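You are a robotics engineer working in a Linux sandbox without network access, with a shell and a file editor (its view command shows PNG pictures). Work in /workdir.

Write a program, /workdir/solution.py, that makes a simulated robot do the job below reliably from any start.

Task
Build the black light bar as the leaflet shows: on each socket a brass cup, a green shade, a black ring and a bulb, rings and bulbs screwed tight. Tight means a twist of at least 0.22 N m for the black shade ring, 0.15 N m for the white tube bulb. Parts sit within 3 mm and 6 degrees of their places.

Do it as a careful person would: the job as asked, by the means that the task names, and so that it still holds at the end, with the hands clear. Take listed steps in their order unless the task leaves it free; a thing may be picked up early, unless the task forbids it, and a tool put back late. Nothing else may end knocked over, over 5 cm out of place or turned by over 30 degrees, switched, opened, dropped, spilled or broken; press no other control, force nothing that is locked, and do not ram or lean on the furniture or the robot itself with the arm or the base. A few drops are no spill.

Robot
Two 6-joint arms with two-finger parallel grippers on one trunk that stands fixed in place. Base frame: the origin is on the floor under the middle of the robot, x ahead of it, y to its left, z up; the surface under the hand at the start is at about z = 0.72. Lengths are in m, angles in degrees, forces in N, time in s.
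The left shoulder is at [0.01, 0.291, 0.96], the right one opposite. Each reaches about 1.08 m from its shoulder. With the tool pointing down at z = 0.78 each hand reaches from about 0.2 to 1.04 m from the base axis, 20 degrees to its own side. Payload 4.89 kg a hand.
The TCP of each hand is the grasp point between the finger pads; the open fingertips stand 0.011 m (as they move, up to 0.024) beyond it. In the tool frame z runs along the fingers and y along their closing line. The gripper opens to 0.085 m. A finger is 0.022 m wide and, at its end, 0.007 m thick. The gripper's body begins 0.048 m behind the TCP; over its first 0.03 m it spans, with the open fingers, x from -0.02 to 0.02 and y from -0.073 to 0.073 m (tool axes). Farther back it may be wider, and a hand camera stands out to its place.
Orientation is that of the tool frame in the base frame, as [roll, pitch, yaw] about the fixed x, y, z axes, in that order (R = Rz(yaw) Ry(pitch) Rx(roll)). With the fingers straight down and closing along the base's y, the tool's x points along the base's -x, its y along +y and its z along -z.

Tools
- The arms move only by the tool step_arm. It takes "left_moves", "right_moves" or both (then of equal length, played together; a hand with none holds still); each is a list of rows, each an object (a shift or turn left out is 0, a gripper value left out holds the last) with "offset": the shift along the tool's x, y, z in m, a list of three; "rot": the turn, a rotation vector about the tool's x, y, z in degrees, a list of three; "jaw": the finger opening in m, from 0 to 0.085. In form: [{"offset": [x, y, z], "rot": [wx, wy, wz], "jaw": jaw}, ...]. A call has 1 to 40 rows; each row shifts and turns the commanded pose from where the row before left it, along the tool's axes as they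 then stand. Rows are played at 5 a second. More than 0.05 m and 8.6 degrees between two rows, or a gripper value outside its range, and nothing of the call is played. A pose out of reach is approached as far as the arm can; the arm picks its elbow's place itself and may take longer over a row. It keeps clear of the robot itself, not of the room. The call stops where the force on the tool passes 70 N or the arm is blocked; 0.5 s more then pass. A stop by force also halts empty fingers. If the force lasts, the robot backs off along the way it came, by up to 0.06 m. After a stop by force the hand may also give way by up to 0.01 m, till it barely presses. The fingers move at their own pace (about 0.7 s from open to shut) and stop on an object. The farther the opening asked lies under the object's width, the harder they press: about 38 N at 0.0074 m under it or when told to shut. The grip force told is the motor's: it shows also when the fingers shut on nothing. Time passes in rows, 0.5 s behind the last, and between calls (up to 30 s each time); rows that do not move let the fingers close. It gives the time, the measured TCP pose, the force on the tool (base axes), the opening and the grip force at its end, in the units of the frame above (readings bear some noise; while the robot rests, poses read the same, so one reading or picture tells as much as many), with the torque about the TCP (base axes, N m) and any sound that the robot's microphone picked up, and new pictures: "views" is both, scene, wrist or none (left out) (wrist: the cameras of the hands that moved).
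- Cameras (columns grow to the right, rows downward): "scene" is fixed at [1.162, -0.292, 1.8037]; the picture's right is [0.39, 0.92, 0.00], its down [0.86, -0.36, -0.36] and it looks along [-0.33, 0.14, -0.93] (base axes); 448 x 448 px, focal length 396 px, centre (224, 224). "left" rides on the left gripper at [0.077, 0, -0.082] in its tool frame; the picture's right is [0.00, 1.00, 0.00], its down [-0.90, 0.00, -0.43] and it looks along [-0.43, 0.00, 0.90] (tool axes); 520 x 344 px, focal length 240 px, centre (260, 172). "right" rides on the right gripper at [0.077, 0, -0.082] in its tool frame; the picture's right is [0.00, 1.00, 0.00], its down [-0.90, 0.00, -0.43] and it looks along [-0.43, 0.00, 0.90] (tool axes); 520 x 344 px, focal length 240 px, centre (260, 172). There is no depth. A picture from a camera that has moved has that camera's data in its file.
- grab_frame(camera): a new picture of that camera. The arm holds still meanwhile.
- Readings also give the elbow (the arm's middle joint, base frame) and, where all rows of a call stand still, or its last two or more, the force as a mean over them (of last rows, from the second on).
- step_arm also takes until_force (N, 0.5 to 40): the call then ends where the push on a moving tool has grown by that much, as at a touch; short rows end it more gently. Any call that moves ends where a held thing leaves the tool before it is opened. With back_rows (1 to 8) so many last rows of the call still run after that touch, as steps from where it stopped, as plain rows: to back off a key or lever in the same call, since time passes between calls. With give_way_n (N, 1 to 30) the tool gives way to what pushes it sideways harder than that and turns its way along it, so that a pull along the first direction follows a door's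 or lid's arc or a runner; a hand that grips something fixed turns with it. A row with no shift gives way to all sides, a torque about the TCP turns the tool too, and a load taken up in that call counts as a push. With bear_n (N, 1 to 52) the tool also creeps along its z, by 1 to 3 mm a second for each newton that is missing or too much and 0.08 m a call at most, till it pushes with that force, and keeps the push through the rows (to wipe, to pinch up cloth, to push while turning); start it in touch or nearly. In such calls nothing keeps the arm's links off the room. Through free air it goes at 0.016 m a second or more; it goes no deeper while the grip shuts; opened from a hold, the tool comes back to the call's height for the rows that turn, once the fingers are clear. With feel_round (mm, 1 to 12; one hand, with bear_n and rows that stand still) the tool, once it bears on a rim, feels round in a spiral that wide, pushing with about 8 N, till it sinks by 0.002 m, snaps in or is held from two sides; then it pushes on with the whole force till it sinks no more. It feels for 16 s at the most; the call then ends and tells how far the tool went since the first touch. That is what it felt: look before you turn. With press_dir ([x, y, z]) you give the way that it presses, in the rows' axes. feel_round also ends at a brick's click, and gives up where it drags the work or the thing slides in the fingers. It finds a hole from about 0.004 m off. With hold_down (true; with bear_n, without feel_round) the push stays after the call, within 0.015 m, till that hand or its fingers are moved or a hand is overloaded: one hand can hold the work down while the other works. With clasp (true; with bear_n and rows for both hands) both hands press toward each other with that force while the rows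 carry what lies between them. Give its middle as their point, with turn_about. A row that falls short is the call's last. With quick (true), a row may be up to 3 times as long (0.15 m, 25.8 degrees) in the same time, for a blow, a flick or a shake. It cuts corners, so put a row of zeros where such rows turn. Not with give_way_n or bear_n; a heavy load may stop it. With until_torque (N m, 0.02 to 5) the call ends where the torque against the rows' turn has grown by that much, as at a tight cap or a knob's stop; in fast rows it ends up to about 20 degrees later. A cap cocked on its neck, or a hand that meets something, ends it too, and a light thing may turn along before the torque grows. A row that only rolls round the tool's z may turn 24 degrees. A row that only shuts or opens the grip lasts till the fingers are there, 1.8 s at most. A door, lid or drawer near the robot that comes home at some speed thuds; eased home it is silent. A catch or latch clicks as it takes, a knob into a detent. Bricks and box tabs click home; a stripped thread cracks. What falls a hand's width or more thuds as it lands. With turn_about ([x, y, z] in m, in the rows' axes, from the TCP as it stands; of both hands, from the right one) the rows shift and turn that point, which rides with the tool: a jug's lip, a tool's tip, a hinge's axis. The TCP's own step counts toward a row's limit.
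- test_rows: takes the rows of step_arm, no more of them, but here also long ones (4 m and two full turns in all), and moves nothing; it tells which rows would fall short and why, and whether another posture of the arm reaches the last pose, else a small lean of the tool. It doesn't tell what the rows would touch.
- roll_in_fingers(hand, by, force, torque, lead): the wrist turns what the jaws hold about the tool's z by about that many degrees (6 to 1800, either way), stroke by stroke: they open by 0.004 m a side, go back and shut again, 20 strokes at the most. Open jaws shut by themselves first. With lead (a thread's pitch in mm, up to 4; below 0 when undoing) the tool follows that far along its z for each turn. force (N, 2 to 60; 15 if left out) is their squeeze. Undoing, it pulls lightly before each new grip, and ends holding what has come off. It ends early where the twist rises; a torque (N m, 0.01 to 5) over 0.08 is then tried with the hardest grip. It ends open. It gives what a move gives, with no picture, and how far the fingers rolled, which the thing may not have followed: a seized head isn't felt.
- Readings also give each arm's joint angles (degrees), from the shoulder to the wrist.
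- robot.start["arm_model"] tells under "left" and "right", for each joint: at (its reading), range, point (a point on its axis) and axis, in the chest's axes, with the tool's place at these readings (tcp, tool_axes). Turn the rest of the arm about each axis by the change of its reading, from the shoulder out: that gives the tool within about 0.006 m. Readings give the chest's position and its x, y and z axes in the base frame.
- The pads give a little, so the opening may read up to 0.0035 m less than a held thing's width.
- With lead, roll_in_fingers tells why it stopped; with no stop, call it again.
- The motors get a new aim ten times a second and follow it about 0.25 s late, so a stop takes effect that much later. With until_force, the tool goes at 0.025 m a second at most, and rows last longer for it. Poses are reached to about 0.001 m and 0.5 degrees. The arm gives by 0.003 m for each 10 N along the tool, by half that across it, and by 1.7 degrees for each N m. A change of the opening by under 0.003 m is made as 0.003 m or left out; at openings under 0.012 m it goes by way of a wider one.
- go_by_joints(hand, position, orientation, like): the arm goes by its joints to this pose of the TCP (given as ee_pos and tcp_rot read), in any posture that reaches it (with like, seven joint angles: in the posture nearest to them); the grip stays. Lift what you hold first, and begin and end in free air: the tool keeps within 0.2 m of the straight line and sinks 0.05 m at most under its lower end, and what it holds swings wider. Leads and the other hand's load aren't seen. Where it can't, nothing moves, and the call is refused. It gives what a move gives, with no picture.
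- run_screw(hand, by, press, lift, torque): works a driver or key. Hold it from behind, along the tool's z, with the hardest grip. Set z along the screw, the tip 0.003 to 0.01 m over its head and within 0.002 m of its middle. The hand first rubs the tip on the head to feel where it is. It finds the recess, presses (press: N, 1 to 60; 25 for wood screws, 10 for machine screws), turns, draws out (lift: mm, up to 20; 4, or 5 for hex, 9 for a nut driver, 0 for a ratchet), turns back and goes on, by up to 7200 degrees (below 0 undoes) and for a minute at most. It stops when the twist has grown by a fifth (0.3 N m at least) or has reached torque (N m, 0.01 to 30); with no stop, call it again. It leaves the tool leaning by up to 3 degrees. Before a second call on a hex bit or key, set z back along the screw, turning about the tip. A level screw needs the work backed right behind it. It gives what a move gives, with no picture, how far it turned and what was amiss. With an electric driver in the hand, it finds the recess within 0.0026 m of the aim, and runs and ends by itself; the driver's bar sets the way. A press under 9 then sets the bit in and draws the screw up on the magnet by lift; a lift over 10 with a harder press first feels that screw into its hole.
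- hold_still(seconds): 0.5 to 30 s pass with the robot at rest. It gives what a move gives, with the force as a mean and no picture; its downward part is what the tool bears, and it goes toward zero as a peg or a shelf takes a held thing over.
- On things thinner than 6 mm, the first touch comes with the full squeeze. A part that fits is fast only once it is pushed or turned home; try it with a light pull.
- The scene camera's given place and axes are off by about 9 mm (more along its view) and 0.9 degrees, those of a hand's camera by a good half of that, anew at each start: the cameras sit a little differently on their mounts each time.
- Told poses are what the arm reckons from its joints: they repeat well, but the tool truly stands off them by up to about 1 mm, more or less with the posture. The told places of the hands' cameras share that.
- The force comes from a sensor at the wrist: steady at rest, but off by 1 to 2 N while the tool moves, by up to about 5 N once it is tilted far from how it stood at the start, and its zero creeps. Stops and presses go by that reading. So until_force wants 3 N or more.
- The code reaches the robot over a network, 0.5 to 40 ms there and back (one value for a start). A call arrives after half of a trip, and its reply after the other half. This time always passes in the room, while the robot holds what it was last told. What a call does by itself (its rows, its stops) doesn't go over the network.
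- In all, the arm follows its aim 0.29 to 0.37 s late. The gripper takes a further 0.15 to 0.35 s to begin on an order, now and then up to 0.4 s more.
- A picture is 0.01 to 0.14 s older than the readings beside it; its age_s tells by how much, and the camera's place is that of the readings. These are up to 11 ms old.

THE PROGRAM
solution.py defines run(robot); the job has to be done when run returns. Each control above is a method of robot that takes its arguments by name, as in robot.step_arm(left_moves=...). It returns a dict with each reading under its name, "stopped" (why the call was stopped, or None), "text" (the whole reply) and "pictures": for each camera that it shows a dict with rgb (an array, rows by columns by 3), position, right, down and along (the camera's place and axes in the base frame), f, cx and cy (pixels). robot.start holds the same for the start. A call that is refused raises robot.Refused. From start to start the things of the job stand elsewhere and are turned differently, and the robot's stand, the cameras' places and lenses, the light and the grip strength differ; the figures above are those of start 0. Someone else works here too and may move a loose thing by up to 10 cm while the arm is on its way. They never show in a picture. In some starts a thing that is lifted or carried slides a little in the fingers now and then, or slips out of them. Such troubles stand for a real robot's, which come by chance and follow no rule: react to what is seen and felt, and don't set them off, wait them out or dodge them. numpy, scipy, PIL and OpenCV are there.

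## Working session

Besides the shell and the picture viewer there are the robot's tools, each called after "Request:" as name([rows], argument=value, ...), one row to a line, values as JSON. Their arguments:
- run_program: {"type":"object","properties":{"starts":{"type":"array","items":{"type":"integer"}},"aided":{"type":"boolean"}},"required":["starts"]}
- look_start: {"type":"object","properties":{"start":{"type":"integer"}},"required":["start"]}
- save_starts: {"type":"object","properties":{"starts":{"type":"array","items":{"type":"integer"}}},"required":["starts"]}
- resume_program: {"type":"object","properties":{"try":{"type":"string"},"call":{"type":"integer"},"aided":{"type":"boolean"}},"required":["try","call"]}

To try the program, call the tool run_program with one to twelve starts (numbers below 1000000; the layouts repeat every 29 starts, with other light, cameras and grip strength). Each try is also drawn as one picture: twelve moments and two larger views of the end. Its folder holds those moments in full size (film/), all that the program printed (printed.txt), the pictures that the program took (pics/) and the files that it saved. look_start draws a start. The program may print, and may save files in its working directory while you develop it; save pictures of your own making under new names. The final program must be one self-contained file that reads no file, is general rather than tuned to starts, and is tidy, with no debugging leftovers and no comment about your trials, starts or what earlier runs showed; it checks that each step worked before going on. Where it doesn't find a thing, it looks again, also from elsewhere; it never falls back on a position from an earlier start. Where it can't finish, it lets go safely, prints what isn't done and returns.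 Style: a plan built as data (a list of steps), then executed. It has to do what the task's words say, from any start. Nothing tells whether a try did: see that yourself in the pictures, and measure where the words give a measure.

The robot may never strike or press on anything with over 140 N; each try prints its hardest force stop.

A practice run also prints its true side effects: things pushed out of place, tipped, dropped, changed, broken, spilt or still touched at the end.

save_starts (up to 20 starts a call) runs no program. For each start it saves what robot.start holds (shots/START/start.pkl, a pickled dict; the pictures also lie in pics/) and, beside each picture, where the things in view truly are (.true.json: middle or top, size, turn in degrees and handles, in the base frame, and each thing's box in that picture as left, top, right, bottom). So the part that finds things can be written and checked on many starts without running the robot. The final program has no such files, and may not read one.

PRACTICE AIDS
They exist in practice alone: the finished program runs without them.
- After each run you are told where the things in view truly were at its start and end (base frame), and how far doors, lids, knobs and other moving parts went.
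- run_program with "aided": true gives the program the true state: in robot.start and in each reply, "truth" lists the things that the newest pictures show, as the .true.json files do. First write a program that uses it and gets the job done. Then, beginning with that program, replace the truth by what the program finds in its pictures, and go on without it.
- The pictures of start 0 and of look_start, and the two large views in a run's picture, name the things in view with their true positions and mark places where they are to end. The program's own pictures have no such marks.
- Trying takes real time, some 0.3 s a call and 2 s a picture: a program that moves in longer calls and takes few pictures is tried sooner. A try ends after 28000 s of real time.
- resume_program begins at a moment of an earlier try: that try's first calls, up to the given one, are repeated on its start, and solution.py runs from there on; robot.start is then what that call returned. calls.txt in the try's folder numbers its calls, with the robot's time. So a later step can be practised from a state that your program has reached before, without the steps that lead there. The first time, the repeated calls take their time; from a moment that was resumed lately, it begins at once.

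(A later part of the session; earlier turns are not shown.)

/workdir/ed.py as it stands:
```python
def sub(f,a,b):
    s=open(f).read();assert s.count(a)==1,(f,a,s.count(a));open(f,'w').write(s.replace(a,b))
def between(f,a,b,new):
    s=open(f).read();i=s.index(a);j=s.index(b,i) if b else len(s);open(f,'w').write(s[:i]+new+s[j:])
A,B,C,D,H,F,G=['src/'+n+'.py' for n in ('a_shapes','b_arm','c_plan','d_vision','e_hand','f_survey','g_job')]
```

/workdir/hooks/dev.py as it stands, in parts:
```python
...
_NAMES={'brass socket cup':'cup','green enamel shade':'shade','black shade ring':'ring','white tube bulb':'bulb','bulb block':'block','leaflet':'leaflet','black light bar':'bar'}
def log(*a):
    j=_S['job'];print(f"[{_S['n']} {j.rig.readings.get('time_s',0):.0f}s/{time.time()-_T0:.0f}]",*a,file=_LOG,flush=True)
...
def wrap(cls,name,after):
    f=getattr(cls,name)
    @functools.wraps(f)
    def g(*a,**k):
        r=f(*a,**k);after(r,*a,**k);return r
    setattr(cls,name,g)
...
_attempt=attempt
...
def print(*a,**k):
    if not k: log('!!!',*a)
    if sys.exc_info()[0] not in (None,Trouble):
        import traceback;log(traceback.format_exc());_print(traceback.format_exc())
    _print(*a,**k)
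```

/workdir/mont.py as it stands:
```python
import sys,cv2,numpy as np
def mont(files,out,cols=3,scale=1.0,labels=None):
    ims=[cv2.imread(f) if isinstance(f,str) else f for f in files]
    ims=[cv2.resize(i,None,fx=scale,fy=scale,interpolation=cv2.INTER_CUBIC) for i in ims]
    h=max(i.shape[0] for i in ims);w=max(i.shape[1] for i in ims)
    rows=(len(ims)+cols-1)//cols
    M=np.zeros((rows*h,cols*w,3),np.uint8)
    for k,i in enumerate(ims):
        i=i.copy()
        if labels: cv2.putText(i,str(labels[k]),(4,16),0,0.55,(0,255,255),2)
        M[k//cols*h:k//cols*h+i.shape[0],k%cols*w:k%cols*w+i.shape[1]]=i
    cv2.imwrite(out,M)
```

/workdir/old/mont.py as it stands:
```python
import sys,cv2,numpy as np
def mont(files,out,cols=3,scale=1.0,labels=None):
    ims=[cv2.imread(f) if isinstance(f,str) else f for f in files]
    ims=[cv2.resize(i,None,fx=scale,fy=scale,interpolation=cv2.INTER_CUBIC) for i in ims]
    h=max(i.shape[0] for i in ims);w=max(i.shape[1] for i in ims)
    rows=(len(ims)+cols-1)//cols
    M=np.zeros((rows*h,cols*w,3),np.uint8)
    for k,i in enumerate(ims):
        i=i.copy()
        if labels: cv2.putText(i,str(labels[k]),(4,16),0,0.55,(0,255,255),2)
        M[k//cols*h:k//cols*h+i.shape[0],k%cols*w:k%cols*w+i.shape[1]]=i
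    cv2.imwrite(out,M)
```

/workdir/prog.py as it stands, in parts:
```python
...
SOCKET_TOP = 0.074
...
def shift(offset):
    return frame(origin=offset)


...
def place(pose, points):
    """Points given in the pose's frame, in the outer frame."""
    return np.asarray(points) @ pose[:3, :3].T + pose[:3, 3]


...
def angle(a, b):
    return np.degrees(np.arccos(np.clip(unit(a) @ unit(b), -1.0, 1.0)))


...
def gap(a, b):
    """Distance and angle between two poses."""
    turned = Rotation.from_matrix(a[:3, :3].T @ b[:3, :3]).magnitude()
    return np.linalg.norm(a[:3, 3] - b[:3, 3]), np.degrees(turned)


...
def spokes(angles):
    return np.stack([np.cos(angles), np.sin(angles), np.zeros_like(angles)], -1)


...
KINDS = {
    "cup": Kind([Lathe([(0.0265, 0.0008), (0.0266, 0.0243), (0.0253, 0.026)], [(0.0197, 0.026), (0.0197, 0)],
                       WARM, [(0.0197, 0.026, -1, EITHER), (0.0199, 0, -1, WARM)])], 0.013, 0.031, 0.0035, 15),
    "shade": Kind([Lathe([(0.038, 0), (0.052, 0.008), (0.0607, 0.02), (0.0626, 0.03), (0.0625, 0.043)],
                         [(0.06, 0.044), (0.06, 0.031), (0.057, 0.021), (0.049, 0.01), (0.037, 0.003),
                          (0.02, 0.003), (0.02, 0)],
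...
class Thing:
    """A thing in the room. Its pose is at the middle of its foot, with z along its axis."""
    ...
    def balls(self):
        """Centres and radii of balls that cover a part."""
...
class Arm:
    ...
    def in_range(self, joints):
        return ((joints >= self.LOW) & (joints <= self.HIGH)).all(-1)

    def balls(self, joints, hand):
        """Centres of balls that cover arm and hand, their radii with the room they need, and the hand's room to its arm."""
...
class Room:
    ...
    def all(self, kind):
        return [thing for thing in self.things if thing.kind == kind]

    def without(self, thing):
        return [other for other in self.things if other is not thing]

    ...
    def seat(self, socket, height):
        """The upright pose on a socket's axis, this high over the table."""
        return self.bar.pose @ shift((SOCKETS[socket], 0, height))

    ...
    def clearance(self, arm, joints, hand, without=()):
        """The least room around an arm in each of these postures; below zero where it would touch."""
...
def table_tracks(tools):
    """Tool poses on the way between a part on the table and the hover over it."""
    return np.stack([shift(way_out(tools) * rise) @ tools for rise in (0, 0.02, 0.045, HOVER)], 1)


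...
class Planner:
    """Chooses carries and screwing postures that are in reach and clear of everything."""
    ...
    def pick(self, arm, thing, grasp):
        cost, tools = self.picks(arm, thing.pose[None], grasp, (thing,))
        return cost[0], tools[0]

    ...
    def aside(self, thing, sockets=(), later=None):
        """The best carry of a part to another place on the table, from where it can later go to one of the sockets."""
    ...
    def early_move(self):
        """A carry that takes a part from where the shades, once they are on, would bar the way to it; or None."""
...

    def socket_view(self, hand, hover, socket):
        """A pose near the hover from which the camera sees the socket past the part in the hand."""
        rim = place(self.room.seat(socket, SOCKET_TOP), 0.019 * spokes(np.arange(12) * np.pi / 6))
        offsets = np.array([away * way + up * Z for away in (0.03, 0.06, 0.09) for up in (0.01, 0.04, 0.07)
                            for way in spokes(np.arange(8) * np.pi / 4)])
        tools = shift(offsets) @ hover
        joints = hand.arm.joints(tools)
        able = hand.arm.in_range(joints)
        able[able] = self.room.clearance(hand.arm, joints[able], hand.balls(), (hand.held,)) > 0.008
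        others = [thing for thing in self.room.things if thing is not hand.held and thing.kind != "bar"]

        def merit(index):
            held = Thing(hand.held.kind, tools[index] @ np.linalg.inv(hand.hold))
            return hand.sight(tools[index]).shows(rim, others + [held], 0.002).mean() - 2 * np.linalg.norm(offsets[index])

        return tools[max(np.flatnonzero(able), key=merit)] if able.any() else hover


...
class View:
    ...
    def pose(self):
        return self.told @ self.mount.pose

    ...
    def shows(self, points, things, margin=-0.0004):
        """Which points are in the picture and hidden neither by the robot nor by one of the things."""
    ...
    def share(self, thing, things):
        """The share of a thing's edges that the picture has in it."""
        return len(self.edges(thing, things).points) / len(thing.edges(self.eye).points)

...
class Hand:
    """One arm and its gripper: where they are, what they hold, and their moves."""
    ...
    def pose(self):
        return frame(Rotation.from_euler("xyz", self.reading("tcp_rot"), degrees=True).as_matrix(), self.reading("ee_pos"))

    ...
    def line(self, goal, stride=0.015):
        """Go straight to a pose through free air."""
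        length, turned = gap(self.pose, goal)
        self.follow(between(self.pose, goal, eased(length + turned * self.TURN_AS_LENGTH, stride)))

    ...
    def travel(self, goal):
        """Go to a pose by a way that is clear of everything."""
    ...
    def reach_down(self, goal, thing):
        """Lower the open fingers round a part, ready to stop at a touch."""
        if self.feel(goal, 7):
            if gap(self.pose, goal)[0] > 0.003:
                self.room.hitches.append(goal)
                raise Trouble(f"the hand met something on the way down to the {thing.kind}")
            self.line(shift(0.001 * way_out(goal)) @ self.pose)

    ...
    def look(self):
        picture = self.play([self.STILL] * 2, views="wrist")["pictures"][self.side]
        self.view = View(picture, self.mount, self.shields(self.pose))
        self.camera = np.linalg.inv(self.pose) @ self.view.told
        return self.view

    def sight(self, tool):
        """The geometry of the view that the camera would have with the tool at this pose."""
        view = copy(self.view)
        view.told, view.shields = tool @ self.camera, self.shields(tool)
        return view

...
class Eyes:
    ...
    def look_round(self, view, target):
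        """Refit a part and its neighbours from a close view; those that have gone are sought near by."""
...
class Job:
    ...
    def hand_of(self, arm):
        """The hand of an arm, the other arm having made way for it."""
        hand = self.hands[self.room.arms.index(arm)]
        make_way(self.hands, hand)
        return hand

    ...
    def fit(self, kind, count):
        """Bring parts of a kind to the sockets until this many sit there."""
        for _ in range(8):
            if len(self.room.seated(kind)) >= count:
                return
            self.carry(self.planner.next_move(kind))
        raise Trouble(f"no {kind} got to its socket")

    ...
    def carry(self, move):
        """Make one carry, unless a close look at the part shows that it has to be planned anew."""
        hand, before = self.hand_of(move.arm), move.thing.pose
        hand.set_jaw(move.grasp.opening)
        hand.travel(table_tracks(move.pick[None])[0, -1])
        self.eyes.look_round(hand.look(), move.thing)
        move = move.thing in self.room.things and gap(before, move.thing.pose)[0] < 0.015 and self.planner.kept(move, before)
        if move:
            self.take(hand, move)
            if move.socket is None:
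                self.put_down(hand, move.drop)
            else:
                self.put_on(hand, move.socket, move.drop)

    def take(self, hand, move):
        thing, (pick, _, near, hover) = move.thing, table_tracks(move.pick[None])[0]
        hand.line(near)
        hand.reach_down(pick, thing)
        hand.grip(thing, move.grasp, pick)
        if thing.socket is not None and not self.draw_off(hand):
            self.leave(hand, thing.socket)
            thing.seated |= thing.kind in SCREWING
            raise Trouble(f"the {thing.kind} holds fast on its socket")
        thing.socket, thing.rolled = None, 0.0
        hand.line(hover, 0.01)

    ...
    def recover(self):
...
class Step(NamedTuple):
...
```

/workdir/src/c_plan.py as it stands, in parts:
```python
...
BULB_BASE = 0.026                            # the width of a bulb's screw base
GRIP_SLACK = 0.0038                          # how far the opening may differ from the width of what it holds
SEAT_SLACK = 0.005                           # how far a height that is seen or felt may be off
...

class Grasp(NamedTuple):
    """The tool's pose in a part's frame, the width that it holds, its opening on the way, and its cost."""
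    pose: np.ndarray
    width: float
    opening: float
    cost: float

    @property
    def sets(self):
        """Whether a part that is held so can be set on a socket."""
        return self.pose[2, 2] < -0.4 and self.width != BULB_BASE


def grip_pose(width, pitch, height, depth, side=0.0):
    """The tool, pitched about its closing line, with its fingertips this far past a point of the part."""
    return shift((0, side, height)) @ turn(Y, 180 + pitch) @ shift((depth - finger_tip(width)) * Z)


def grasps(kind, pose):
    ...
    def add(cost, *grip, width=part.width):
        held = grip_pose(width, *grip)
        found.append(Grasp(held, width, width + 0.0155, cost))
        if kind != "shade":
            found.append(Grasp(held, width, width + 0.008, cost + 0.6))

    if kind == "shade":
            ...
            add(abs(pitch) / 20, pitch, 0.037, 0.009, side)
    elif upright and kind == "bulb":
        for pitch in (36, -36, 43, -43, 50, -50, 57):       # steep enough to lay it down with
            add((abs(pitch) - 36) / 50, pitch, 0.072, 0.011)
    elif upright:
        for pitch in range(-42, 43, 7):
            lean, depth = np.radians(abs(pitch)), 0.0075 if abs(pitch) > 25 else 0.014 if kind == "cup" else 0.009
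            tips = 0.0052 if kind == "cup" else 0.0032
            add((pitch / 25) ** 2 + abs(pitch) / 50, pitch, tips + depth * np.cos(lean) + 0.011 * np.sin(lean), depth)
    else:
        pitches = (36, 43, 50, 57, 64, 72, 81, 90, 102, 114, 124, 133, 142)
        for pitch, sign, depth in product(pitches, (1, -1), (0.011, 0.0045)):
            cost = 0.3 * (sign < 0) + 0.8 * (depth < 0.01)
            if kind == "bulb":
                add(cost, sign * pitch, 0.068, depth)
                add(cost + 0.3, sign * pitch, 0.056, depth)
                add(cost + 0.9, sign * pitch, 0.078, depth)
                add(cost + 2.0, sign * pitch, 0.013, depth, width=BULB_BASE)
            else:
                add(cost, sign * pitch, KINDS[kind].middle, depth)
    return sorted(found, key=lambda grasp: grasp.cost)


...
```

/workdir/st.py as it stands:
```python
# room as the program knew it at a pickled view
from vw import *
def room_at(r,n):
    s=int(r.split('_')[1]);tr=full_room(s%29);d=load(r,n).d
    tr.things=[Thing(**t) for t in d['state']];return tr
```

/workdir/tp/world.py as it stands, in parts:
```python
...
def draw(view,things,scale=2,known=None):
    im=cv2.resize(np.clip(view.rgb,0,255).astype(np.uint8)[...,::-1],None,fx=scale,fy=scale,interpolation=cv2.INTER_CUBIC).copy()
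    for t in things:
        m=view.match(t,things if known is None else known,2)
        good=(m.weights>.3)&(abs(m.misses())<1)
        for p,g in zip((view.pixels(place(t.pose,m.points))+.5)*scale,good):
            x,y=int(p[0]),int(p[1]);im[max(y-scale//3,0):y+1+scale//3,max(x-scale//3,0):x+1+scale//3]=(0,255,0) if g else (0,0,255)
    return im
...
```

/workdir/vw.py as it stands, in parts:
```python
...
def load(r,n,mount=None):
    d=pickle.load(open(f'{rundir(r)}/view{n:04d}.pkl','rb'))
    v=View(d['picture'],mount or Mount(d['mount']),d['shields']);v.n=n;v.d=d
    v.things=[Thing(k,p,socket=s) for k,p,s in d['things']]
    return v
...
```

```bash
cd /workdir && python3 - <<'E'
from ed import *
between(C,'class Grasp(NamedTuple):','def grip_pose','''class Grasp(NamedTuple):
    pose: np.ndarray    # of the tool, in the part's frame
    width: float        # of what is between the fingers
    opening: float      # on the way there
    cost: float
    sets: bool          # whether a part that is held so can be set on a socket


''')
sub(C,'''        found.append(Grasp(held, width, width + 0.0155, cost))
        if kind != "shade":
            found.append(Grasp(held, width, width + 0.008, cost + 0.6))
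''','''        for play, extra in ((0.0155, 0.0), (0.008, 0.6))[:1 if kind == "shade" else 2]:
            found.append(Grasp(held, width, width + play, cost + extra, held[2, 2] < -0.4 and width == part.width))
''')
sub(C,'''pitch, tips + depth * np.cos(lean) + 0.011 * np.sin(lean), depth)
''','''pitch, tips + depth * np.cos(lean) + 0.011 * np.sin(lean), depth)
        for pitch, sign in product(range(27, 46, 3), (1, -1)):      # by the rim or the wall, to gain reach
            rim = sign * pitch, 2 * KINDS[kind].middle, 0.005
            add(pitch / 10 + 1, *rim)
            for side in (0.0215, -0.0215):
                add(pitch / 10 + 4, *rim, side, width=part.width - WALL_GRIP)
''')
sub(C,'''GRIP_SLACK = 0.0038''','''WALL_GRIP = 0.0435                           # how much narrower a cup or a ring is when held by its wall
GRIP_SLACK = 0.0038''')
E
sed -n 20,95p src/c_plan.py; cat hooks/resume.py; cat build.py; grep -n "set_jaw(grasp.width" src/*.py
```

```text
    "cup": Part(0.054, 0.025, 0.025),
    "shade": Part(0.005, 0.051, 0.051),
    "ring": Part(0.0545, 0.063, 0.054, 3.0, 0.42),
    "bulb": Part(0.045, 0.0625, 0.0525, 3.6, 0.32),
}
SCREWING = {"ring": 0.0075, "bulb": 0.054}   # the fingertips' height over the part's foot
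BULB_BASE = 0.026                            # the width of a bulb's screw base
WALL_GRIP = 0.0435                           # how much narrower a cup or a ring is when held by its wall
GRIP_SLACK = 0.0038                          # how far the opening may differ from the width of what it holds
SEAT_SLACK = 0.005                           # how far a height that is seen or felt may be off
STROKE_START = -60                           # the wrist's roll where screwing begins
STAGING = 2.5                                # what a stop on the table is reckoned to cost
HOVER = 0.085
SPINS = turn(Z, np.arange(0, 360, 6.0))


class Grasp(NamedTuple):
    pose: np.ndarray    # of the tool, in the part's frame
    width: float        # of what is between the fingers
    opening: float      # on the way there
    cost: float
    sets: bool          # whether a part that is held so can be set on a socket


def grip_pose(width, pitch, height, depth, side=0.0):
    """The tool, pitched about its closing line, with its fingertips this far past a point of the part."""
    return shift((0, side, height)) @ turn(Y, 180 + pitch) @ shift((depth - finger_tip(width)) * Z)


def grasps(kind, pose):
    """The ways to hold a part that rests in this pose, best first, each good at any spin about its axis."""
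    part, upright, found = PARTS[kind], pose[2, 2] > 0.8, []

    def add(cost, *grip, width=part.width):
        held = grip_pose(width, *grip)
        for play, extra in ((0.0155, 0.0), (0.008, 0.6))[:1 if kind == "shade" else 2]:
            found.append(Grasp(held, width, width + play, cost + extra, held[2, 2] < -0.4 and width == part.width))

    if kind == "shade":
        for pitch, side in product((0, -12, 12, -24, 24), (0.061, -0.061)):
            add(abs(pitch) / 20, pitch, 0.037, 0.009, side)
    elif upright and kind == "bulb":
        for pitch in (36, -36, 43, -43, 50, -50, 57):       # steep enough to lay it down with
            add((abs(pitch) - 36) / 50, pitch, 0.072, 0.011)
    elif upright:
        for pitch in range(-42, 43, 7):
            lean, depth = np.radians(abs(pitch)), 0.0075 if abs(pitch) > 25 else 0.014 if kind == "cup" else 0.009
            tips = 0.0052 if kind == "cup" else 0.0032
            add((pitch / 25) ** 2 + abs(pitch) / 50, pitch, tips + depth * np.cos(lean) + 0.011 * np.sin(lean), depth)
        for pitch, sign in product(range(27, 46, 3), (1, -1)):      # by the rim or the wall, to gain reach
            rim = sign * pitch, 2 * KINDS[kind].middle, 0.005
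            add(pitch / 10 + 1, *rim)
            for side in (0.0215, -0.0215):
                add(pitch / 10 + 4, *rim, side, width=part.width - WALL_GRIP)
    else:
        pitches = (36, 43, 50, 57, 64, 72, 81, 90, 102, 114, 124, 133, 142)
        for pitch, sign, depth in product(pitches, (1, -1), (0.011, 0.0045)):
            cost = 0.3 * (sign < 0) + 0.8 * (depth < 0.01)
            if kind == "bulb":
                add(cost, sign * pitch, 0.068, depth)
                add(cost + 0.3, sign * pitch, 0.056, depth)
                add(cost + 0.9, sign * pitch, 0.078, depth)
                add(cost + 2.0, sign * pitch, 0.013, depth, width=BULB_BASE)
            else:
                add(cost, sign * pitch, KINDS[kind].middle, depth)
    return sorted(found, key=lambda grasp: grasp.cost)


def way_out(tools):
    """The steepest way up that keeps a part between the fingers."""
    closing = tools[..., :3, 1]
    return unit(Z - closing * closing[..., 2:])


def table_tracks(tools):
    """Tool poses on the way between a part on the table and the hover over it."""
# development: continue from the state of an earlier run
import glob as _glob,re as _re
def restore(job,rdir,call):
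    def ld(f): d=pickle.load(open(f,'rb'));d['n']=int(_re.findall(r'(\d+)\.pkl',f)[0]);return d
    ds=[ld(f) for f in sorted(_glob.glob(f'/workdir/runs/{rdir}/view*.pkl'))];_S['n']=call
    first=[d for d in ds if np.abs(d['mount']-np.eye(4)).max()>0 and d['picture']['rgb'].shape[1]!=448][0]
    last=[d for d in ds if d['n']<=max(call,first['n'])][-1]
    for d in ds:
        p=d['picture']
        if p['rgb'].shape[1]==448: job.eyes.mount.pose=d['mount'];continue
        k=int(np.argmin([np.linalg.norm(h[1][:3,3]-p['position']) for h in d['hands']]));h=job.hands[k]
        if np.abs(d['mount']-np.eye(4)).max()>0: h.mount.pose=d['mount']
        h.view=View.__new__(View);_vinit(h.view,p,h.mount,d['shields']);h.camera=np.linalg.inv(d['hands'][k][1])@h.view.told
    job.eyes.views=[]
    for d,m in zip(ds[:3],[job.eyes.mount]+[h.mount for h in job.hands]):
        v=View.__new__(View);_vinit(v,d['picture'],m,d['shields']);job.eyes.views.append(v)
    job.room.things=[Thing(**t) for t in first['state']];job.eyes.map_table();job.room.things=[Thing(**t) for t in last['state']]
    job.room.doubt=0.0
import glob,sys
src=''.join(open(f).read() for f in sorted(glob.glob('/workdir/src/*.py')))
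open('/workdir/prog.py','w').write(src)
if len(sys.argv)>1:
    open('/workdir/solution.py','w').write(src+''.join('\n\n'+open(f).read() for f in sys.argv[1:] if f!='final'))
src/e_hand.py:138:        self.set_jaw(grasp.width - 0.014)
```

```bash
cd /workdir && cat > hooks/x.py <<'E'
_grasps=grasps
_F={'f':lambda g:True}
def grasps(kind,pose): return [g for g in _grasps(kind,pose) if _F['f'](g)]
def _pitch(g): return round(angle(g.pose[:3,2],-Z))
def wall_tests(job):
    ts=job.room.all('ring')+job.room.all('cup')
    for t,p in zip(ts,(27,36,45,45,36,27)):
        _F['f']=lambda g:g.width<.02 and _pitch(g)==p
        m=job.planner.aside(t)
        log('wall',t.kind,p,m and (m.cost,m.arm.side,m.grasp.opening))
        if m:
            try:
                job.carry(m)
                h=job.hand_of(m.arm);job.eyes.look_round(h.look(),t)
                log('   planned',m.drop@np.linalg.inv(m.grasp.pose)@np.array([0,0,0,1]))
            except Trouble as e:
                log('TROUBLE',e);job.recover()
def rim_tests(job,kind):
    for n,p in enumerate((27,36,45),1):
        _F['f']=lambda g:g.width>.05 and _pitch(g)==p and g.cost>=p/10+.99
        try: job.fit(kind,n)
        except Trouble as e:
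            log('TROUBLE',e);job.recover()
_bp=build_plan
def build_plan(): return _bp()[:5]+[Step('wall',wall_tests),Step('rim',rim_tests,('cup',)),Step('rim',rim_tests,('ring',))]
def attempt(job,step,tries=7):
    log(step.title);return _attempt(job,step,1)
E
python3 build.py hooks/dev.py hooks/x.py && python3 -c "import solution"
```

```text
(no output)
```

Request:
run_program(starts=[292,293,296], aided=true)

```text
start 292: the program ran to its end; ended at 959 s after 285 calls; force stops 0; side effects: none; picture: runs/040_start292/film.png
truly, at the start (base frame, m): brass socket cup middle [0.476, -0.408, 0.733], turned 71.0 degrees; green enamel shade middle [0.67, -0.261, 0.742], turned 90.0 degrees; brass socket cup middle [0.716, -0.531, 0.733], turned 92.0 degrees; green enamel shade middle [0.642, -0.118, 0.742], turned 89.0 degrees; brass socket cup middle [0.911, -0.135, 0.733], turned 91.0 degrees; green enamel shade middle [0.658, 0.067, 0.742], turned 79.0 degrees; black shade ring middle [0.835, -0.44, 0.728], turned 93.0 degrees; white tube bulb middle [0.82, 0.298, 0.742], turned -93.0 degrees; black shade ring middle [0.623, -0.414, 0.728], turned -10.0 degrees; white tube bulb middle [0.914, 0.196, 0.741], turned -66.0 degrees; black shade ring middle [0.744, -0.413, 0.728], turned -134.0 degrees; white tube bulb middle [0.662, 0.323, 0.742], turned -13.0 degrees; leaflet middle [0.429, -0.112, 0.853], turned 90.0 degrees; bulb block middle [0.73, 0.19, 0.732], turned 90.0 degrees; walnut cup peg middle [0.616, 0.46, 0.759], turned 90.0 degrees; walnut cup peg middle [0.664, 0.46, 0.759], turned 90.0 degrees
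truly, at the end (base frame, m): brass socket cup middle [0.8, -0.261, 0.758], turned 74.0 degrees; green enamel shade middle [0.67, -0.261, 0.742], turned 90.0 degrees; brass socket cup middle [0.8, -0.111, 0.758], turned -3.0 degrees; green enamel shade middle [0.642, -0.118, 0.742], turned 89.0 degrees; brass socket cup middle [0.8, 0.04, 0.758], turned 33.0 degrees; green enamel shade middle [0.658, 0.067, 0.742], turned 79.0 degrees; black shade ring middle [0.8, 0.039, 0.791], turned -159.0 degrees; white tube bulb middle [0.82, 0.298, 0.742], turned -93.0 degrees; black shade ring middle [0.8, -0.261, 0.791], turned -34.0 degrees; white tube bulb middle [0.914, 0.196, 0.741], turned -66.0 degrees; black shade ring middle [0.8, -0.111, 0.791], turned 177.0 degrees; white tube bulb middle [0.662, 0.323, 0.742], turned -13.0 degrees; black light bar middle [0.8, -0.111, 0.757], turned 90.0 degrees; bulb block middle [0.73, 0.19, 0.732], turned 90.0 degrees; leaflet middle [0.429, -0.112, 0.853], turned 90.0 degrees; walnut cup peg middle [0.616, 0.46, 0.759], turned 90.0 degrees
The light bar is built.

start 293: the program ran to its end; ended at 932 s after 285 calls; force stops 0; side effects: none; picture: runs/040_start293/film.png
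truly, at the start (base frame, m): brass socket cup middle [0.698, -0.383, 0.733], turned 91.0 degrees; green enamel shade middle [0.71, -0.267, 0.742], turned -6.0 degrees; brass socket cup middle [0.89, -0.4, 0.733], turned 99.0 degrees; green enamel shade middle [0.663, -0.109, 0.742], turned 94.0 degrees; brass socket cup middle [0.568, -0.415, 0.733], turned -105.0 degrees; green enamel shade middle [0.699, 0.038, 0.742], turned 90.0 degrees; black shade ring middle [0.918, -0.505, 0.728], turned -72.0 degrees; white tube bulb middle [0.923, 0.294, 0.742], turned 81.0 degrees; black shade ring middle [0.7, -0.497, 0.728], turned -4.0 degrees; white tube bulb middle [0.807, 0.164, 0.775], turned 95.0 degrees; black shade ring middle [0.787, -0.438, 0.728], turned 156.0 degrees; white tube bulb middle [0.759, 0.333, 0.742], turned 152.0 degrees; leaflet middle [0.468, -0.152, 0.853], turned 90.0 degrees; bulb block middle [0.807, 0.164, 0.732], turned 95.0 degrees; black light bar middle [0.85, -0.11, 0.757], turned 90.0 degrees
truly, at the end (base frame, m): brass socket cup middle [0.85, -0.11, 0.758], turned 0.0 degrees; green enamel shade middle [0.71, -0.267, 0.742], turned -6.0 degrees; brass socket cup middle [0.85, 0.039, 0.758], turned -135.0 degrees; green enamel shade middle [0.663, -0.109, 0.742], turned 94.0 degrees; brass socket cup middle [0.851, -0.26, 0.758], turned -148.0 degrees; green enamel shade middle [0.699, 0.038, 0.742], turned 90.0 degrees; black shade ring middle [0.85, 0.04, 0.791], turned 36.0 degrees; white tube bulb middle [0.923, 0.294, 0.742], turned 81.0 degrees; black shade ring middle [0.85, -0.11, 0.791], turned -78.0 degrees; white tube bulb middle [0.807, 0.164, 0.775], turned 95.0 degrees; black shade ring middle [0.85, -0.26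, 0.791], turned 169.0 degrees; white tube bulb middle [0.759, 0.333, 0.742], turned 152.0 degrees; black light bar middle [0.85, -0.11, 0.757], turned 90.0 degrees; bulb block middle [0.807, 0.164, 0.732], turned 95.0 degrees; leaflet middle [0.468, -0.152, 0.853], turned 90.0 degrees; short notched divider middle [0.865, 0.435, 0.748], turned 90.0 degrees
The light bar is built.

start 296: the program ran to its end; ended at 896 s after 275 calls; force stops 0; side effects: none; picture: runs/040_start296/film.png
truly, at the start (base frame, m): brass socket cup middle [0.579, 0.45, 0.733], turned -20.0 degrees; green enamel shade middle [0.66, 0.272, 0.742], turned -90.0 degrees; brass socket cup middle [0.45, 0.407, 0.733], turned -23.0 degrees; green enamel shade middle [0.691, 0.128, 0.742], turned -89.0 degrees; brass socket cup middle [0.414, 0.529, 0.733], turned 177.0 degrees; green enamel shade middle [0.657, -0.031, 0.742], turned -163.0 degrees; black shade ring middle [0.581, 0.542, 0.728], turned 57.0 degrees; white tube bulb middle [0.398, 0.025, 0.742], turned 63.0 degrees; black shade ring middle [0.812, 0.357, 0.728], turned 88.0 degrees; white tube bulb middle [0.505, -0.3, 0.742], turned 113.0 degrees; black shade ring middle [0.78, 0.445, 0.728], turned -100.0 degrees; white tube bulb middle [0.395, -0.098, 0.742], turned 8.0 degrees; bulb block middle [0.57, -0.19, 0.732], turned -90.0 degrees; black light bar middle [0.5, 0.11, 0.757], turned -90.0 degrees; leaflet middle [0.87, 0.043, 0.853], turned -90.0 degrees
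truly, at the end (base frame, m): brass socket cup middle [0.5, 0.26, 0.758], turned -21.0 degrees; brass socket cup middle [0.501, 0.11, 0.758], turned -59.0 degrees; green enamel shade middle [0.691, 0.128, 0.742], turned -89.0 degrees; brass socket cup middle [0.5, -0.04, 0.758], turned 163.0 degrees; green enamel shade middle [0.657, -0.031, 0.742], turned -163.0 degrees; black shade ring middle [0.5, -0.04, 0.791], turned 139.0 degrees; white tube bulb middle [0.398, 0.025, 0.742], turned 63.0 degrees; black shade ring middle [0.501, 0.26, 0.791], turned 63.0 degrees; white tube bulb middle [0.505, -0.3, 0.742], turned 113.0 degrees; black shade ring middle [0.5, 0.11, 0.791], turned -96.0 degrees; white tube bulb middle [0.395, -0.098, 0.742], turned 8.0 degrees; black light bar middle [0.5, 0.11, 0.757], turned -90.0 degrees; bulb block middle [0.57, -0.19, 0.732], turned -90.0 degrees; short notched divider middle [0.485, -0.435, 0.748], turned -90.0 degrees; short notched divider middle [0.485, -0.475, 0.748], turned -90.0 degrees; long plain divider middle [0.485, -0.515, 0.748], turned -90.0 degrees
The light bar is built.
```

```bash
cd /workdir && for s in 292 293 296; do echo == $s; grep -E "wall|grip|planned|TROUBLE|hold|insert|!!!|refit 1 (ring|cup)" runs/040_start$s/log.txt | cut -c1-150 | awk '/refit/{last=$0;next} /planned/{print last} !/planned/{print}' | sed 's/np.float64//; s/^\[[^]]*\] *//' | paste -sd' ' | sed 's/ wall /\nwall /g; s/ insert True[^]]*\][^]]*\]/ I\n/g' | cut -c1-250; done
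```

```text
== 292
wall
wall ring 27 ((9.216222606551678), 'right', 0.026500000000000003) grip 0.01 refit 1 ring True 0.76 [ 0.6231 -0.414   0.728 ] [ 0.1 -0.   0. ] tilt 0/0
wall ring 36 ((10.179999475223806), 'right', 0.026500000000000003) grip 0.0095 refit 1 ring True 0.62 [ 0.8382 -0.4615  0.728 ] [-4.8 -3.5  0. ] tilt 0/0
wall ring 45 ((11.0274603940563), 'right', 0.026500000000000003) TROUBLE a ring is not where it was thought to be
wall cup 45 ((11.716764887189711), 'right', 0.026000000000000002) TROUBLE the fingers found 0 mm where the cup should be
wall cup 36 ((10.137500381682425), 'right', 0.026000000000000002) grip 0.0088 refit 1 cup True 0.89 [ 0.4825 -0.4404  0.733 ] [-0.5 -0.4 -0. ] tilt 0/0
wall cup 27 ((9.267070158558496), 'right', 0.026000000000000002) grip 0.0088 refit 1 ring True 0.85 [ 0.7412 -0.4014  0.728 ] [-0.8 -0.4  0. ] tilt 0/0 grip 0.0541 hold cup 0.88 slide [ 0.6752 -0.2743 -0.1552] 0.3deg err [-0.6 -0.1  0.9] tilt 0/0 I
 grip 0.052 hold cup 0.81 slide [ 0.4898 -0.7758 -0.1021] 0.1deg err [-0.6 -0.   0.9] tilt 0/0 I
 grip 0.0541 hold cup 0.88 slide [-0.7388 -0.5157  0.2653] 0.3deg err [ 0.4  0.3 -0.4] tilt 1/1 I
 grip 0.0544 hold ring 0.90 slide [ 0.5362 -0.0635  0.0466] 0.8deg err [-0.2  0.1 -0.1] tilt 1/0 I
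 grip 0.0532 hold ring 0.86 slide [ 0.2806 -0.2262 -0.8757] 0.4deg err [-0.4  0.   1.3] tilt 0/0 I
 grip 0.0532 hold ring 0.81 slide [ 1.0857 -0.6394 -0.199 ] 1.2deg err [-0.5 -0.   0.7] tilt 1/0 I
 !!! The light bar is built.
== 293
wall
wall ring 27 ((9.326967220262688), 'right', 0.026500000000000003) TROUBLE the fingers found 0 mm where the ring should be
wall ring 36 ((10.180164927413557), 'right', 0.026500000000000003) grip 0.0094 refit 1 ring True 0.58 [ 0.7265 -0.5139  0.728 ] [-5.5  4.1 -0. ] tilt 0/0
wall ring 45 ((11.125118334207817), 'right', 0.026500000000000003) TROUBLE a ring is not where it was thought to be
wall cup 45 ((11.518007739764917), 'right', 0.026000000000000002) grip 0.0079 refit 1 cup True 0.87 [ 0.5685 -0.4134  0.733 ] [ 0.5  1.6 -0. ] tilt 0/0
wall cup 36 ((10.127506250832159), 'right', 0.026000000000000002) grip 0.0086 refit 1 ring True 0.84 [ 0.7323 -0.5167  0.728 ] [ 0.3  1.3 -0. ] tilt 0/0
wall cup 27 ((9.214842911054353), 'right', 0.026000000000000002) grip 0.0086 refit 1 cup True 0.88 [ 0.573  -0.4203  0.733 ] [-0.   0.7 -0. ] tilt 0/0 grip 0.0533 hold cup 0.88 slide [ 1.1843 -0.2027 -0.6953] 0.2deg err [-1.2  1.4  0.5] tilt 1/0 I
 grip 0.0536 hold cup 0.82 slide [ 0.6834 -0.1487  0.0198] 0.3deg err [-0.7  1.   0.2] tilt 0/0 I
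 grip 0.0533 hold cup 0.87 slide [ 0.6689 -0.1163 -0.1534] 0.6deg err [-0.7  0.2  0.4] tilt 1/0 I
 grip 0.0536 hold ring 0.94 slide [-0.571   0.5109 -0.2608] 0.2deg err [-2.   1.7  0.5] tilt 0/1 I
 grip 0.0536 hold ring 0.84 slide [ 1.5245 -0.4074  0.4402] 0.6deg err [-0.7  0.9  0.1] tilt 1/0 I
 grip 0.0547 hold ring 0.86 slide [ 0.9828 -0.5227  0.0232] 1.3deg err [-1.5  0.7  0.7] tilt 1/0 I
 !!! The light bar is built.
== 296
wall
wall ring 27 ((9.22019888344297), 'left', 0.026500000000000003) grip 0.0096 refit 1 ring True 0.75 [0.7809 0.4451 0.728 ] [0.9 0.1 0. ] tilt 0/0
wall ring 36 ((10.13407325892226), 'left', 0.026500000000000003) grip 0.0092 refit 1 ring True 0.80 [0.7951 0.4594 0.728 ] [ 0.1 -0.6  0. ] tilt 0/0
wall ring 45 ((11.327927408392783), 'left', 0.026500000000000003) TROUBLE a ring is not where it was thought to be
wall cup 45 ((11.0370293551517), 'left', 0.026000000000000002) grip 0.0089 refit 1 ring True 0.72 [0.5814 0.542  0.728 ] [ 0.4 -0.   0. ] tilt 0/0
wall cup 36 ((10.114818237331182), 'left', 0.026000000000000002) grip 0.0083 refit 1 cup True 0.88 [0.4554 0.4017 0.733 ] [ 0.4 -0.3 -0. ] tilt 0/0
wall cup 27 ((9.317024946035836), 'left', 0.026000000000000002) grip 0.0089 refit 1 cup True 0.80 [0.3938 0.5192 0.733 ] [-0.2 -0.8 -0. ] tilt 0/0 grip 0.0531 hold cup 0.90 slide [ 1.1995  0.1895 -0.1014] 0.1deg err [-0.3  0.1  0.6] tilt 1/0 I
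 grip 0.0521 hold cup 0.85 slide [ 0.9699  0.3174 -0.3928] 0.3deg err [-0.5 -0.5  0.5] tilt 0/0 I
 grip 0.0531 hold cup 0.84 slide [ 0.4199  0.0209 -0.0808] 0.4deg err [-0.5 -0.2 -0.4] tilt 0/0 I
 grip 0.0545 hold ring 0.92 slide [0.6799 0.0331 0.1539] 0.8deg err [-0.4 -0.2  0. ] tilt 0/0 I
 grip 0.0541 hold ring 0.81 slide [ 0.749  -0.0076  0.3269] 0.6deg err [-0.5  0.1 -0.4] tilt 1/0 I
 grip 0.0548 hold ring 0.80 slide [ 0.61    0.0955 -0.9957] 0.3deg err [-0.2  0.1  0.7] tilt 0/0 I
 !!! The light bar is built.
```

```bash
cd /workdir && for s in 292 293 296; do grep -B3 -A4 "TROUBLE" runs/040_start$s/log.txt | grep -E "TROUBLE|refit|wall" | cut -c1-150; done
```

```text
[77 275s/174] wall ring 45 (np.float64(11.0274603940563), 'right', 0.026500000000000003)
[79 282s/176]     refit 1 ring False 0.30 [ 0.6231 -0.414   0.728 ] [ 0.1 -0.   0. ] tilt 0/0
[79 282s/177] TROUBLE a ring is not where it was thought to be
[125 482s/359] wall cup 45 (np.float64(11.716764887189711), 'right', 0.026000000000000002)
[128 501s/365]     refit 1 cup True 0.80 [ 0.9101 -0.1349  0.733 ] [-0.9  0.1  0. ] tilt 0/0
[132 512s/368] TROUBLE the fingers found 0 mm where the cup should be
[154 576s/397]     refit 8 cup False 0.00 [ 0.9101 -0.1349  0.733 ] [-30.9 -88.9   0. ] tilt 0/0
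[53 184s/172] wall
[53 184s/175] wall ring 27 (np.float64(9.326967220262688), 'right', 0.026500000000000003)
[56 211s/182]     refit 1 ring True 0.87 [ 0.917  -0.5026  0.728 ] [-1.   2.4 -0. ] tilt 0/0
[60 221s/185] TROUBLE the fingers found 0 mm where the ring should be
[82 282s/212]     refit 8 ring False 0.00 [ 0.917  -0.5026  0.728 ] [-64.   -8.6  -0. ] tilt 0/0
[98 340s/253]     refit 1 cup True 0.88 [ 0.698  -0.3819  0.733 ] [-0.   1.1 -0. ] tilt 0/0
[98 340s/253]     refit 1 ring True 0.86 [ 0.7326 -0.5164  0.728 ] [ 0.6  1.6 -0. ] tilt 0/0
[98 340s/254]     refit 1 ring False 0.30 [ 0.7871 -0.4375  0.728 ] [0.1 0.5 0. ] tilt 0/0
[98 340s/254] TROUBLE a ring is not where it was thought to be
[80 282s/179] wall ring 45 (np.float64(11.327927408392783), 'left', 0.026500000000000003)
[82 291s/182]     refit 1 ring False 0.23 [0.5815 0.5429 0.728 ] [0.5 0.9 0. ] tilt 0/0
[82 291s/182] TROUBLE a ring is not where it was thought to be
```

```bash
cd /workdir && OMP_NUM_THREADS=1 python3 - <<'E'
from vw import *
ims=[draw(load(r,n),load(r,n).things,1) for r,n in (('40_292',79),('40_293',98),('40_296',82),('40_292',128))]
mont(ims,'v/a.png',2)
E
```

```text
(no output)
```

View /workdir/v/a.png

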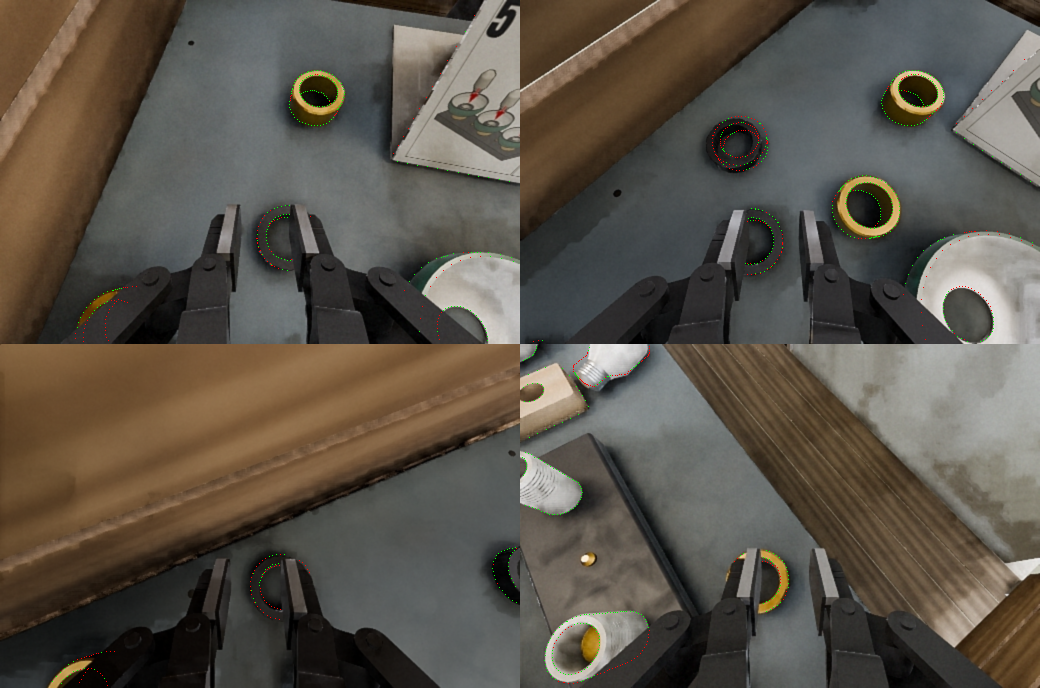

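```bash
cd /workdir && python3 - <<'E'
from ed import *
between(C,'    def socket_view(self, hand, hover, socket):',None,'''    def peek(self, hand, hover, merit):
        """Of the free poses round about the hover, the one that has the most merit and isn't far off."""
        tools = shift([away * way + up * Z for away in (0.03, 0.06, 0.09) for up in (0.01, 0.04, 0.07)
                       for way in spokes(np.arange(8) * np.pi / 4)]) @ hover
        joints = hand.arm.joints(tools)
        able = hand.arm.in_range(joints)
        able[able] = self.room.clearance(hand.arm, joints[able], hand.balls(), (hand.held,)) > 0.008
        return max(tools[able], key=lambda tool: merit(tool) - 2 * gap(tool, hover)[0], default=hover)

    def part_view(self, hand, hover, thing):
        """The hover over a part or, if the fingers hide much of the part there, a pose near it."""
        def merit(tool):
            return hand.sight(tool).share(thing, self.room.things)

        tool = self.peek(hand, hover, merit)
        return tool if merit(hover) < 0.7 * merit(tool) else hover

    def socket_view(self, hand, hover, socket):
        """A pose near the hover from which the camera sees the socket past the part in the hand."""
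        def merit(tool):
            held = Thing(hand.held.kind, tool @ np.linalg.inv(hand.hold))
            return hand.sight(tool).shows(rim, others + [held], 0.002).mean()

        rim = place(self.room.seat(socket, SOCKET_TOP), 0.019 * spokes(np.arange(12) * np.pi / 6))
        others = [thing for thing in self.room.without(hand.held) if thing.kind != "bar"]
        return self.peek(hand, hover, merit)
''')
sub(G,'''        hand.travel(table_tracks(move.pick[None])[0, -1])
''','''        hand.travel(self.planner.part_view(hand, table_tracks(move.pick[None])[0, -1], move.thing))
''')
sub(G,'''        hand.line(near)
        hand.reach_down(pick, thing)
''','''        if gap(hand.pose, hover)[0] > 0.02:
            hand.travel(hover)
        hand.line(near)
        hand.reach_down(pick, thing)
''')
E
sed -i 's/^wrap(Hand,.grip.*/&\nwrap(Planner,"part_view",lambda r,p,h,hv,t:gap(r,hv)[0]>0 and log("    peek",(r-hv)[:3,3],h.sight(hv).share(t,p.room.things),h.sight(r).share(t,p.room.things)))/' hooks/dev.py
python3 build.py hooks/dev.py; cat > t5.py <<'E'
from st import *
import time
room=room_at('39_300',101);print([(t.kind,t.socket) for t in room.things])
room=room_at('39_300',118);pl=Planner(room)
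t=time.time();m=pl.early_move();print(time.time()-t,m and (m.thing.kind,m.cost,m.grasp[1:],angle(m.pick[:3,2],-Z)))
E
OMP_NUM_THREADS=1 python3 t5.py; cp prog.py tp/; cd tp; (OMP_NUM_THREADS=1 nohup python3 tplan.py 10 0 7 22 8 20 1 2 3 4 5 6 > tplan3.txt 2>&1 &)
```

```text
[('bar', None), ('leaflet', None), ('block', None), ('shade', None), ('shade', None), ('shade', None), ('bulb', None), ('bulb', None), ('bulb', None), ('cup', 2), ('cup', 0), ('cup', 1), ('ring', None), ('ring', None), ('ring', None)]
3.485433578491211 ('ring', np.float64(9.826736788387047), (0.0545, 0.07, 4.3, True), np.float64(33.00000000000001))
```

```bash
cd /workdir && grep -l "slipped\|left the tool" runs/*/log.txt | while read f; do echo $f; grep -B3 -m2 "!!!.*slipped" $f | cut -c1-260; done 2>/dev/null | head -70; ls -d runs/* | wc -l; cat runs/*/printed.txt | grep -h Trouble | sed "s/.*': //" | sed 's/[0-9]\+/N/g' | sort | uniq -c | sort -rn | head -30
```

```text
runs/024_start46/log.txt
[91 305s/428]     refit shade True 0.83 [0.6961 0.0582 0.742 ] [ 0.1 -0.8  0. ] tilt 0/0
[94 314s/431]     grip 0.0048
[95 316s/431]     step_arm {} stopped in row 8 (left hand): the held thing left the tool [0.7201, -0.0415, 0.8136] [180.0, -0.2, 155.5] F [-0.2, 0.0, 0.1] jaw 0.0 {}
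[95 316s/431] !!! Trouble with 'put on the first shade': the shade slipped out of the left hand.
runs/028_start69/log.txt
[90 302s/383]     refit cup True 0.93 [0.5039 0.5497 0.733 ] [-0.1 -1.3 -0. ] tilt 0/0
[93 310s/386]     grip 0.0527
[95 316s/389]     step_arm {} stopped in row 7 (left hand): the held thing left the tool [0.5325, 0.5051, 0.8346] [179.8, 20.6, -118.2] F [0.1, -0.1, -0.2] jaw 0.0403 {'heard': 'thud'}
[95 316s/389] !!! Trouble with 'put on the third cup': the cup slipped out of the left hand.
runs/028_start80/log.txt
[63 222s/320]     refit cup True 0.79 [ 1.0076 -0.3865  0.733 ] [0.6 1.5 0. ] tilt 0/0
[66 230s/323]     grip 0.0541
[67 234s/325]     step_arm {} stopped in row 15 (right hand): the held thing left the tool [0.9007, -0.3571, 0.8576] [-178.3, 2.6, 168.1] F [-0.2, -0.1, 0.3] jaw 0.0397 {}
[67 234s/325] !!! Trouble with 'put on the first cup': the cup slipped out of the right hand.
--
[149 539s/519]     refit cup True 0.84 [ 0.9796 -0.4932  0.733 ] [0.6 0.8 0. ] tilt 0/0
[152 547s/522]     grip 0.0531
[154 553s/526]     step_arm {} stopped in row 7 (right hand): the held thing left the tool [0.9516, -0.4068, 0.8605] [-180.0, 7.2, 174.4] F [0.0, -0.9, -0.2] jaw 0.0406 {}
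[154 553s/526] !!! Trouble with 'put on the second cup': the cup slipped out of the right hand.
runs/028_start86/log.txt
[71 244s/349]     refit cup True 0.91 [ 0.9742 -0.4298  0.733 ] [-0.8 -0.8  0. ] tilt 0/0
[74 252s/352]     grip 0.0538
[76 258s/357]     step_arm {} stopped in row 10 (right hand): the held thing left the tool [0.9273, -0.2953, 0.8588] [180.0, 6.9, -175.2] F [0.5, 1.1, -1.6] jaw 0.0402 {}
[76 258s/357] !!! Trouble with 'put on the second cup': the cup slipped out of the right hand.
--
[85 293s/392]     refit ring True 0.73 [ 0.7258 -0.5978  0.728 ] [-0.2 -0.8  0. ] tilt 0/0
[88 301s/395]     grip 0.053
[89 304s/396]     step_arm {} stopped in row 12 (right hand): the held thing left the tool [0.807, -0.6201, 0.8135] [179.8, 21.2, 118.9] F [0.5, 1.9, -1.3] jaw 0.0402 {}
[89 304s/396] !!! Trouble with 'put on the second cup': the cup slipped out of the right hand.
runs/039_start305/log.txt
[165 549s/645]     refit 1 shade True 0.72 [ 0.6817 -0.2605  0.742 ] [ 0.7 -0.5  0. ] tilt 0/0
[168 558s/649]     grip 0.0029
[169 561s/650]     step_arm {} stopped in row 11 (right hand): the held thing left the tool [0.6608, -0.2032, 0.8302] [-180.0, 0.0, -161.0] F [-0.1, 0.8, -0.5] jaw 0.0 {}
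[169 561s/650] !!! Trouble with 'put on the third shade': the shade slipped out of the right hand.
93
     22 a ring is not where it was thought to be.
     15 no ring can be reached.
     11 the block is nowhere to be seen.
      8 the fingers found N mm where the cup should be.
      7 no bulb can be reached.
      6 there is no place to put the bulb down.
      6 the hand met something on the way down to the cup.
      6 a ring is nowhere to be seen.
      5 the fingers met something on the way down to the ring.
      5 the fingers met something on the way down to the bulb.
      5 a bulb is nowhere to be seen.
      4 the left arm stopped: stopped in row N (left hand): the arm was blocked (forearm on something outside); the commanded pose is now the measured one.
      4 the cup slipped out of the right hand.
      4 screwing the ring stopped: the jaws are shut, and hold nothing.
      4 no cup got to its socket.
      2 the socket is not where it was.
      2 the shade slipped out of the right hand.
      2 the leaflet is nowhere to be seen.
      2 the fingers found N mm where the shade should be.
      1 what looks like a ring lies out of reach.
      1 the shade slipped out of the left hand.
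      1 the ring still stands N mm too high.
      1 the left arm stopped: stopped in row N (left hand): the arm was blocked; the commanded pose is now the measured one.
      1 the hand met something on the way down to the ring.
      1 the hand met something on the way down to the bulb.
      1 the cup slipped out of the left hand.
      1 the bulb holds fast on its socket.
      1 a ring is no longer where it was.
      1 a cup is nowhere to be seen.
```

```bash
cd /workdir && cat > hooks/slip.py <<'E'
# practice only: drop parts on purpose to exercise the recovery
_Z={'left':None,'n':0,'rng':None}
_SLIPS=4;_P={'cup':.4,'shade':.3,'ring':.35,'bulb':.2}
def _arm(r,h,t,g,p):
    if _Z['rng'] is None: _Z['rng']=np.random.default_rng(int(abs(h.pose[0,3])*1e6))
    _Z['left']=_Z['rng'].uniform(.09,.3) if _Z['n']<_SLIPS and _Z['rng'].random()<_P[t.kind] else None
wrap(Hand,'grip',_arm)
_play=Hand.play
def play(self,rows,**o):
    if self.held and _Z['left'] is not None and not o:
        rows=[dict(r) for r in rows]
        for i,r in enumerate(rows):
            _Z['left']-=np.linalg.norm(r.get('offset',[0]))
            if _Z['left']<0:
                rows[max(i-2,0)]['jaw']=min(self.grasp.width+.03,.085);_Z['left']=None;_Z['n']+=1
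                rows=rows[:i+3]+[Hand.STILL]*4;log('SLIP',self.held.kind);_Z['show']=self.held.kind;break
    return _play(self,rows,**o)
Hand.play=play
def _where(r,e):
    k=_Z.pop('show',None)
    if k:
        seen={}
        for v in e.views:
            for x in pickle.load(open(f'view{v.n:04d}.pkl','rb'))['truth']:
                if _NAMES.get(x['name'])==k: seen[tuple(x['centre'])]=x['tilt']
        log('LANDED',k,seen)
wrap(Eyes,'tour',_where)
def attempt(job,step,tries=7):
    log(step.title);return _attempt(job,step,4)
E
python3 build.py hooks/dev.py hooks/slip.py && python3 -c "import solution"; cat tp/tplan3.txt | grep -v "^  " | cut -c1-200
```

```text
10 24s cR0.2/0>0 cR1.5/21>2 cR2.1/28>1 EARLY rR9.7/33* EARLY bL6.9/31* sR0.0/0>0 sR0.0/0>1 sL0.0/0>2 rR0.8/7>1[r0] rR0.9/7>0[r0] rR1.5/14>2[l3]
```

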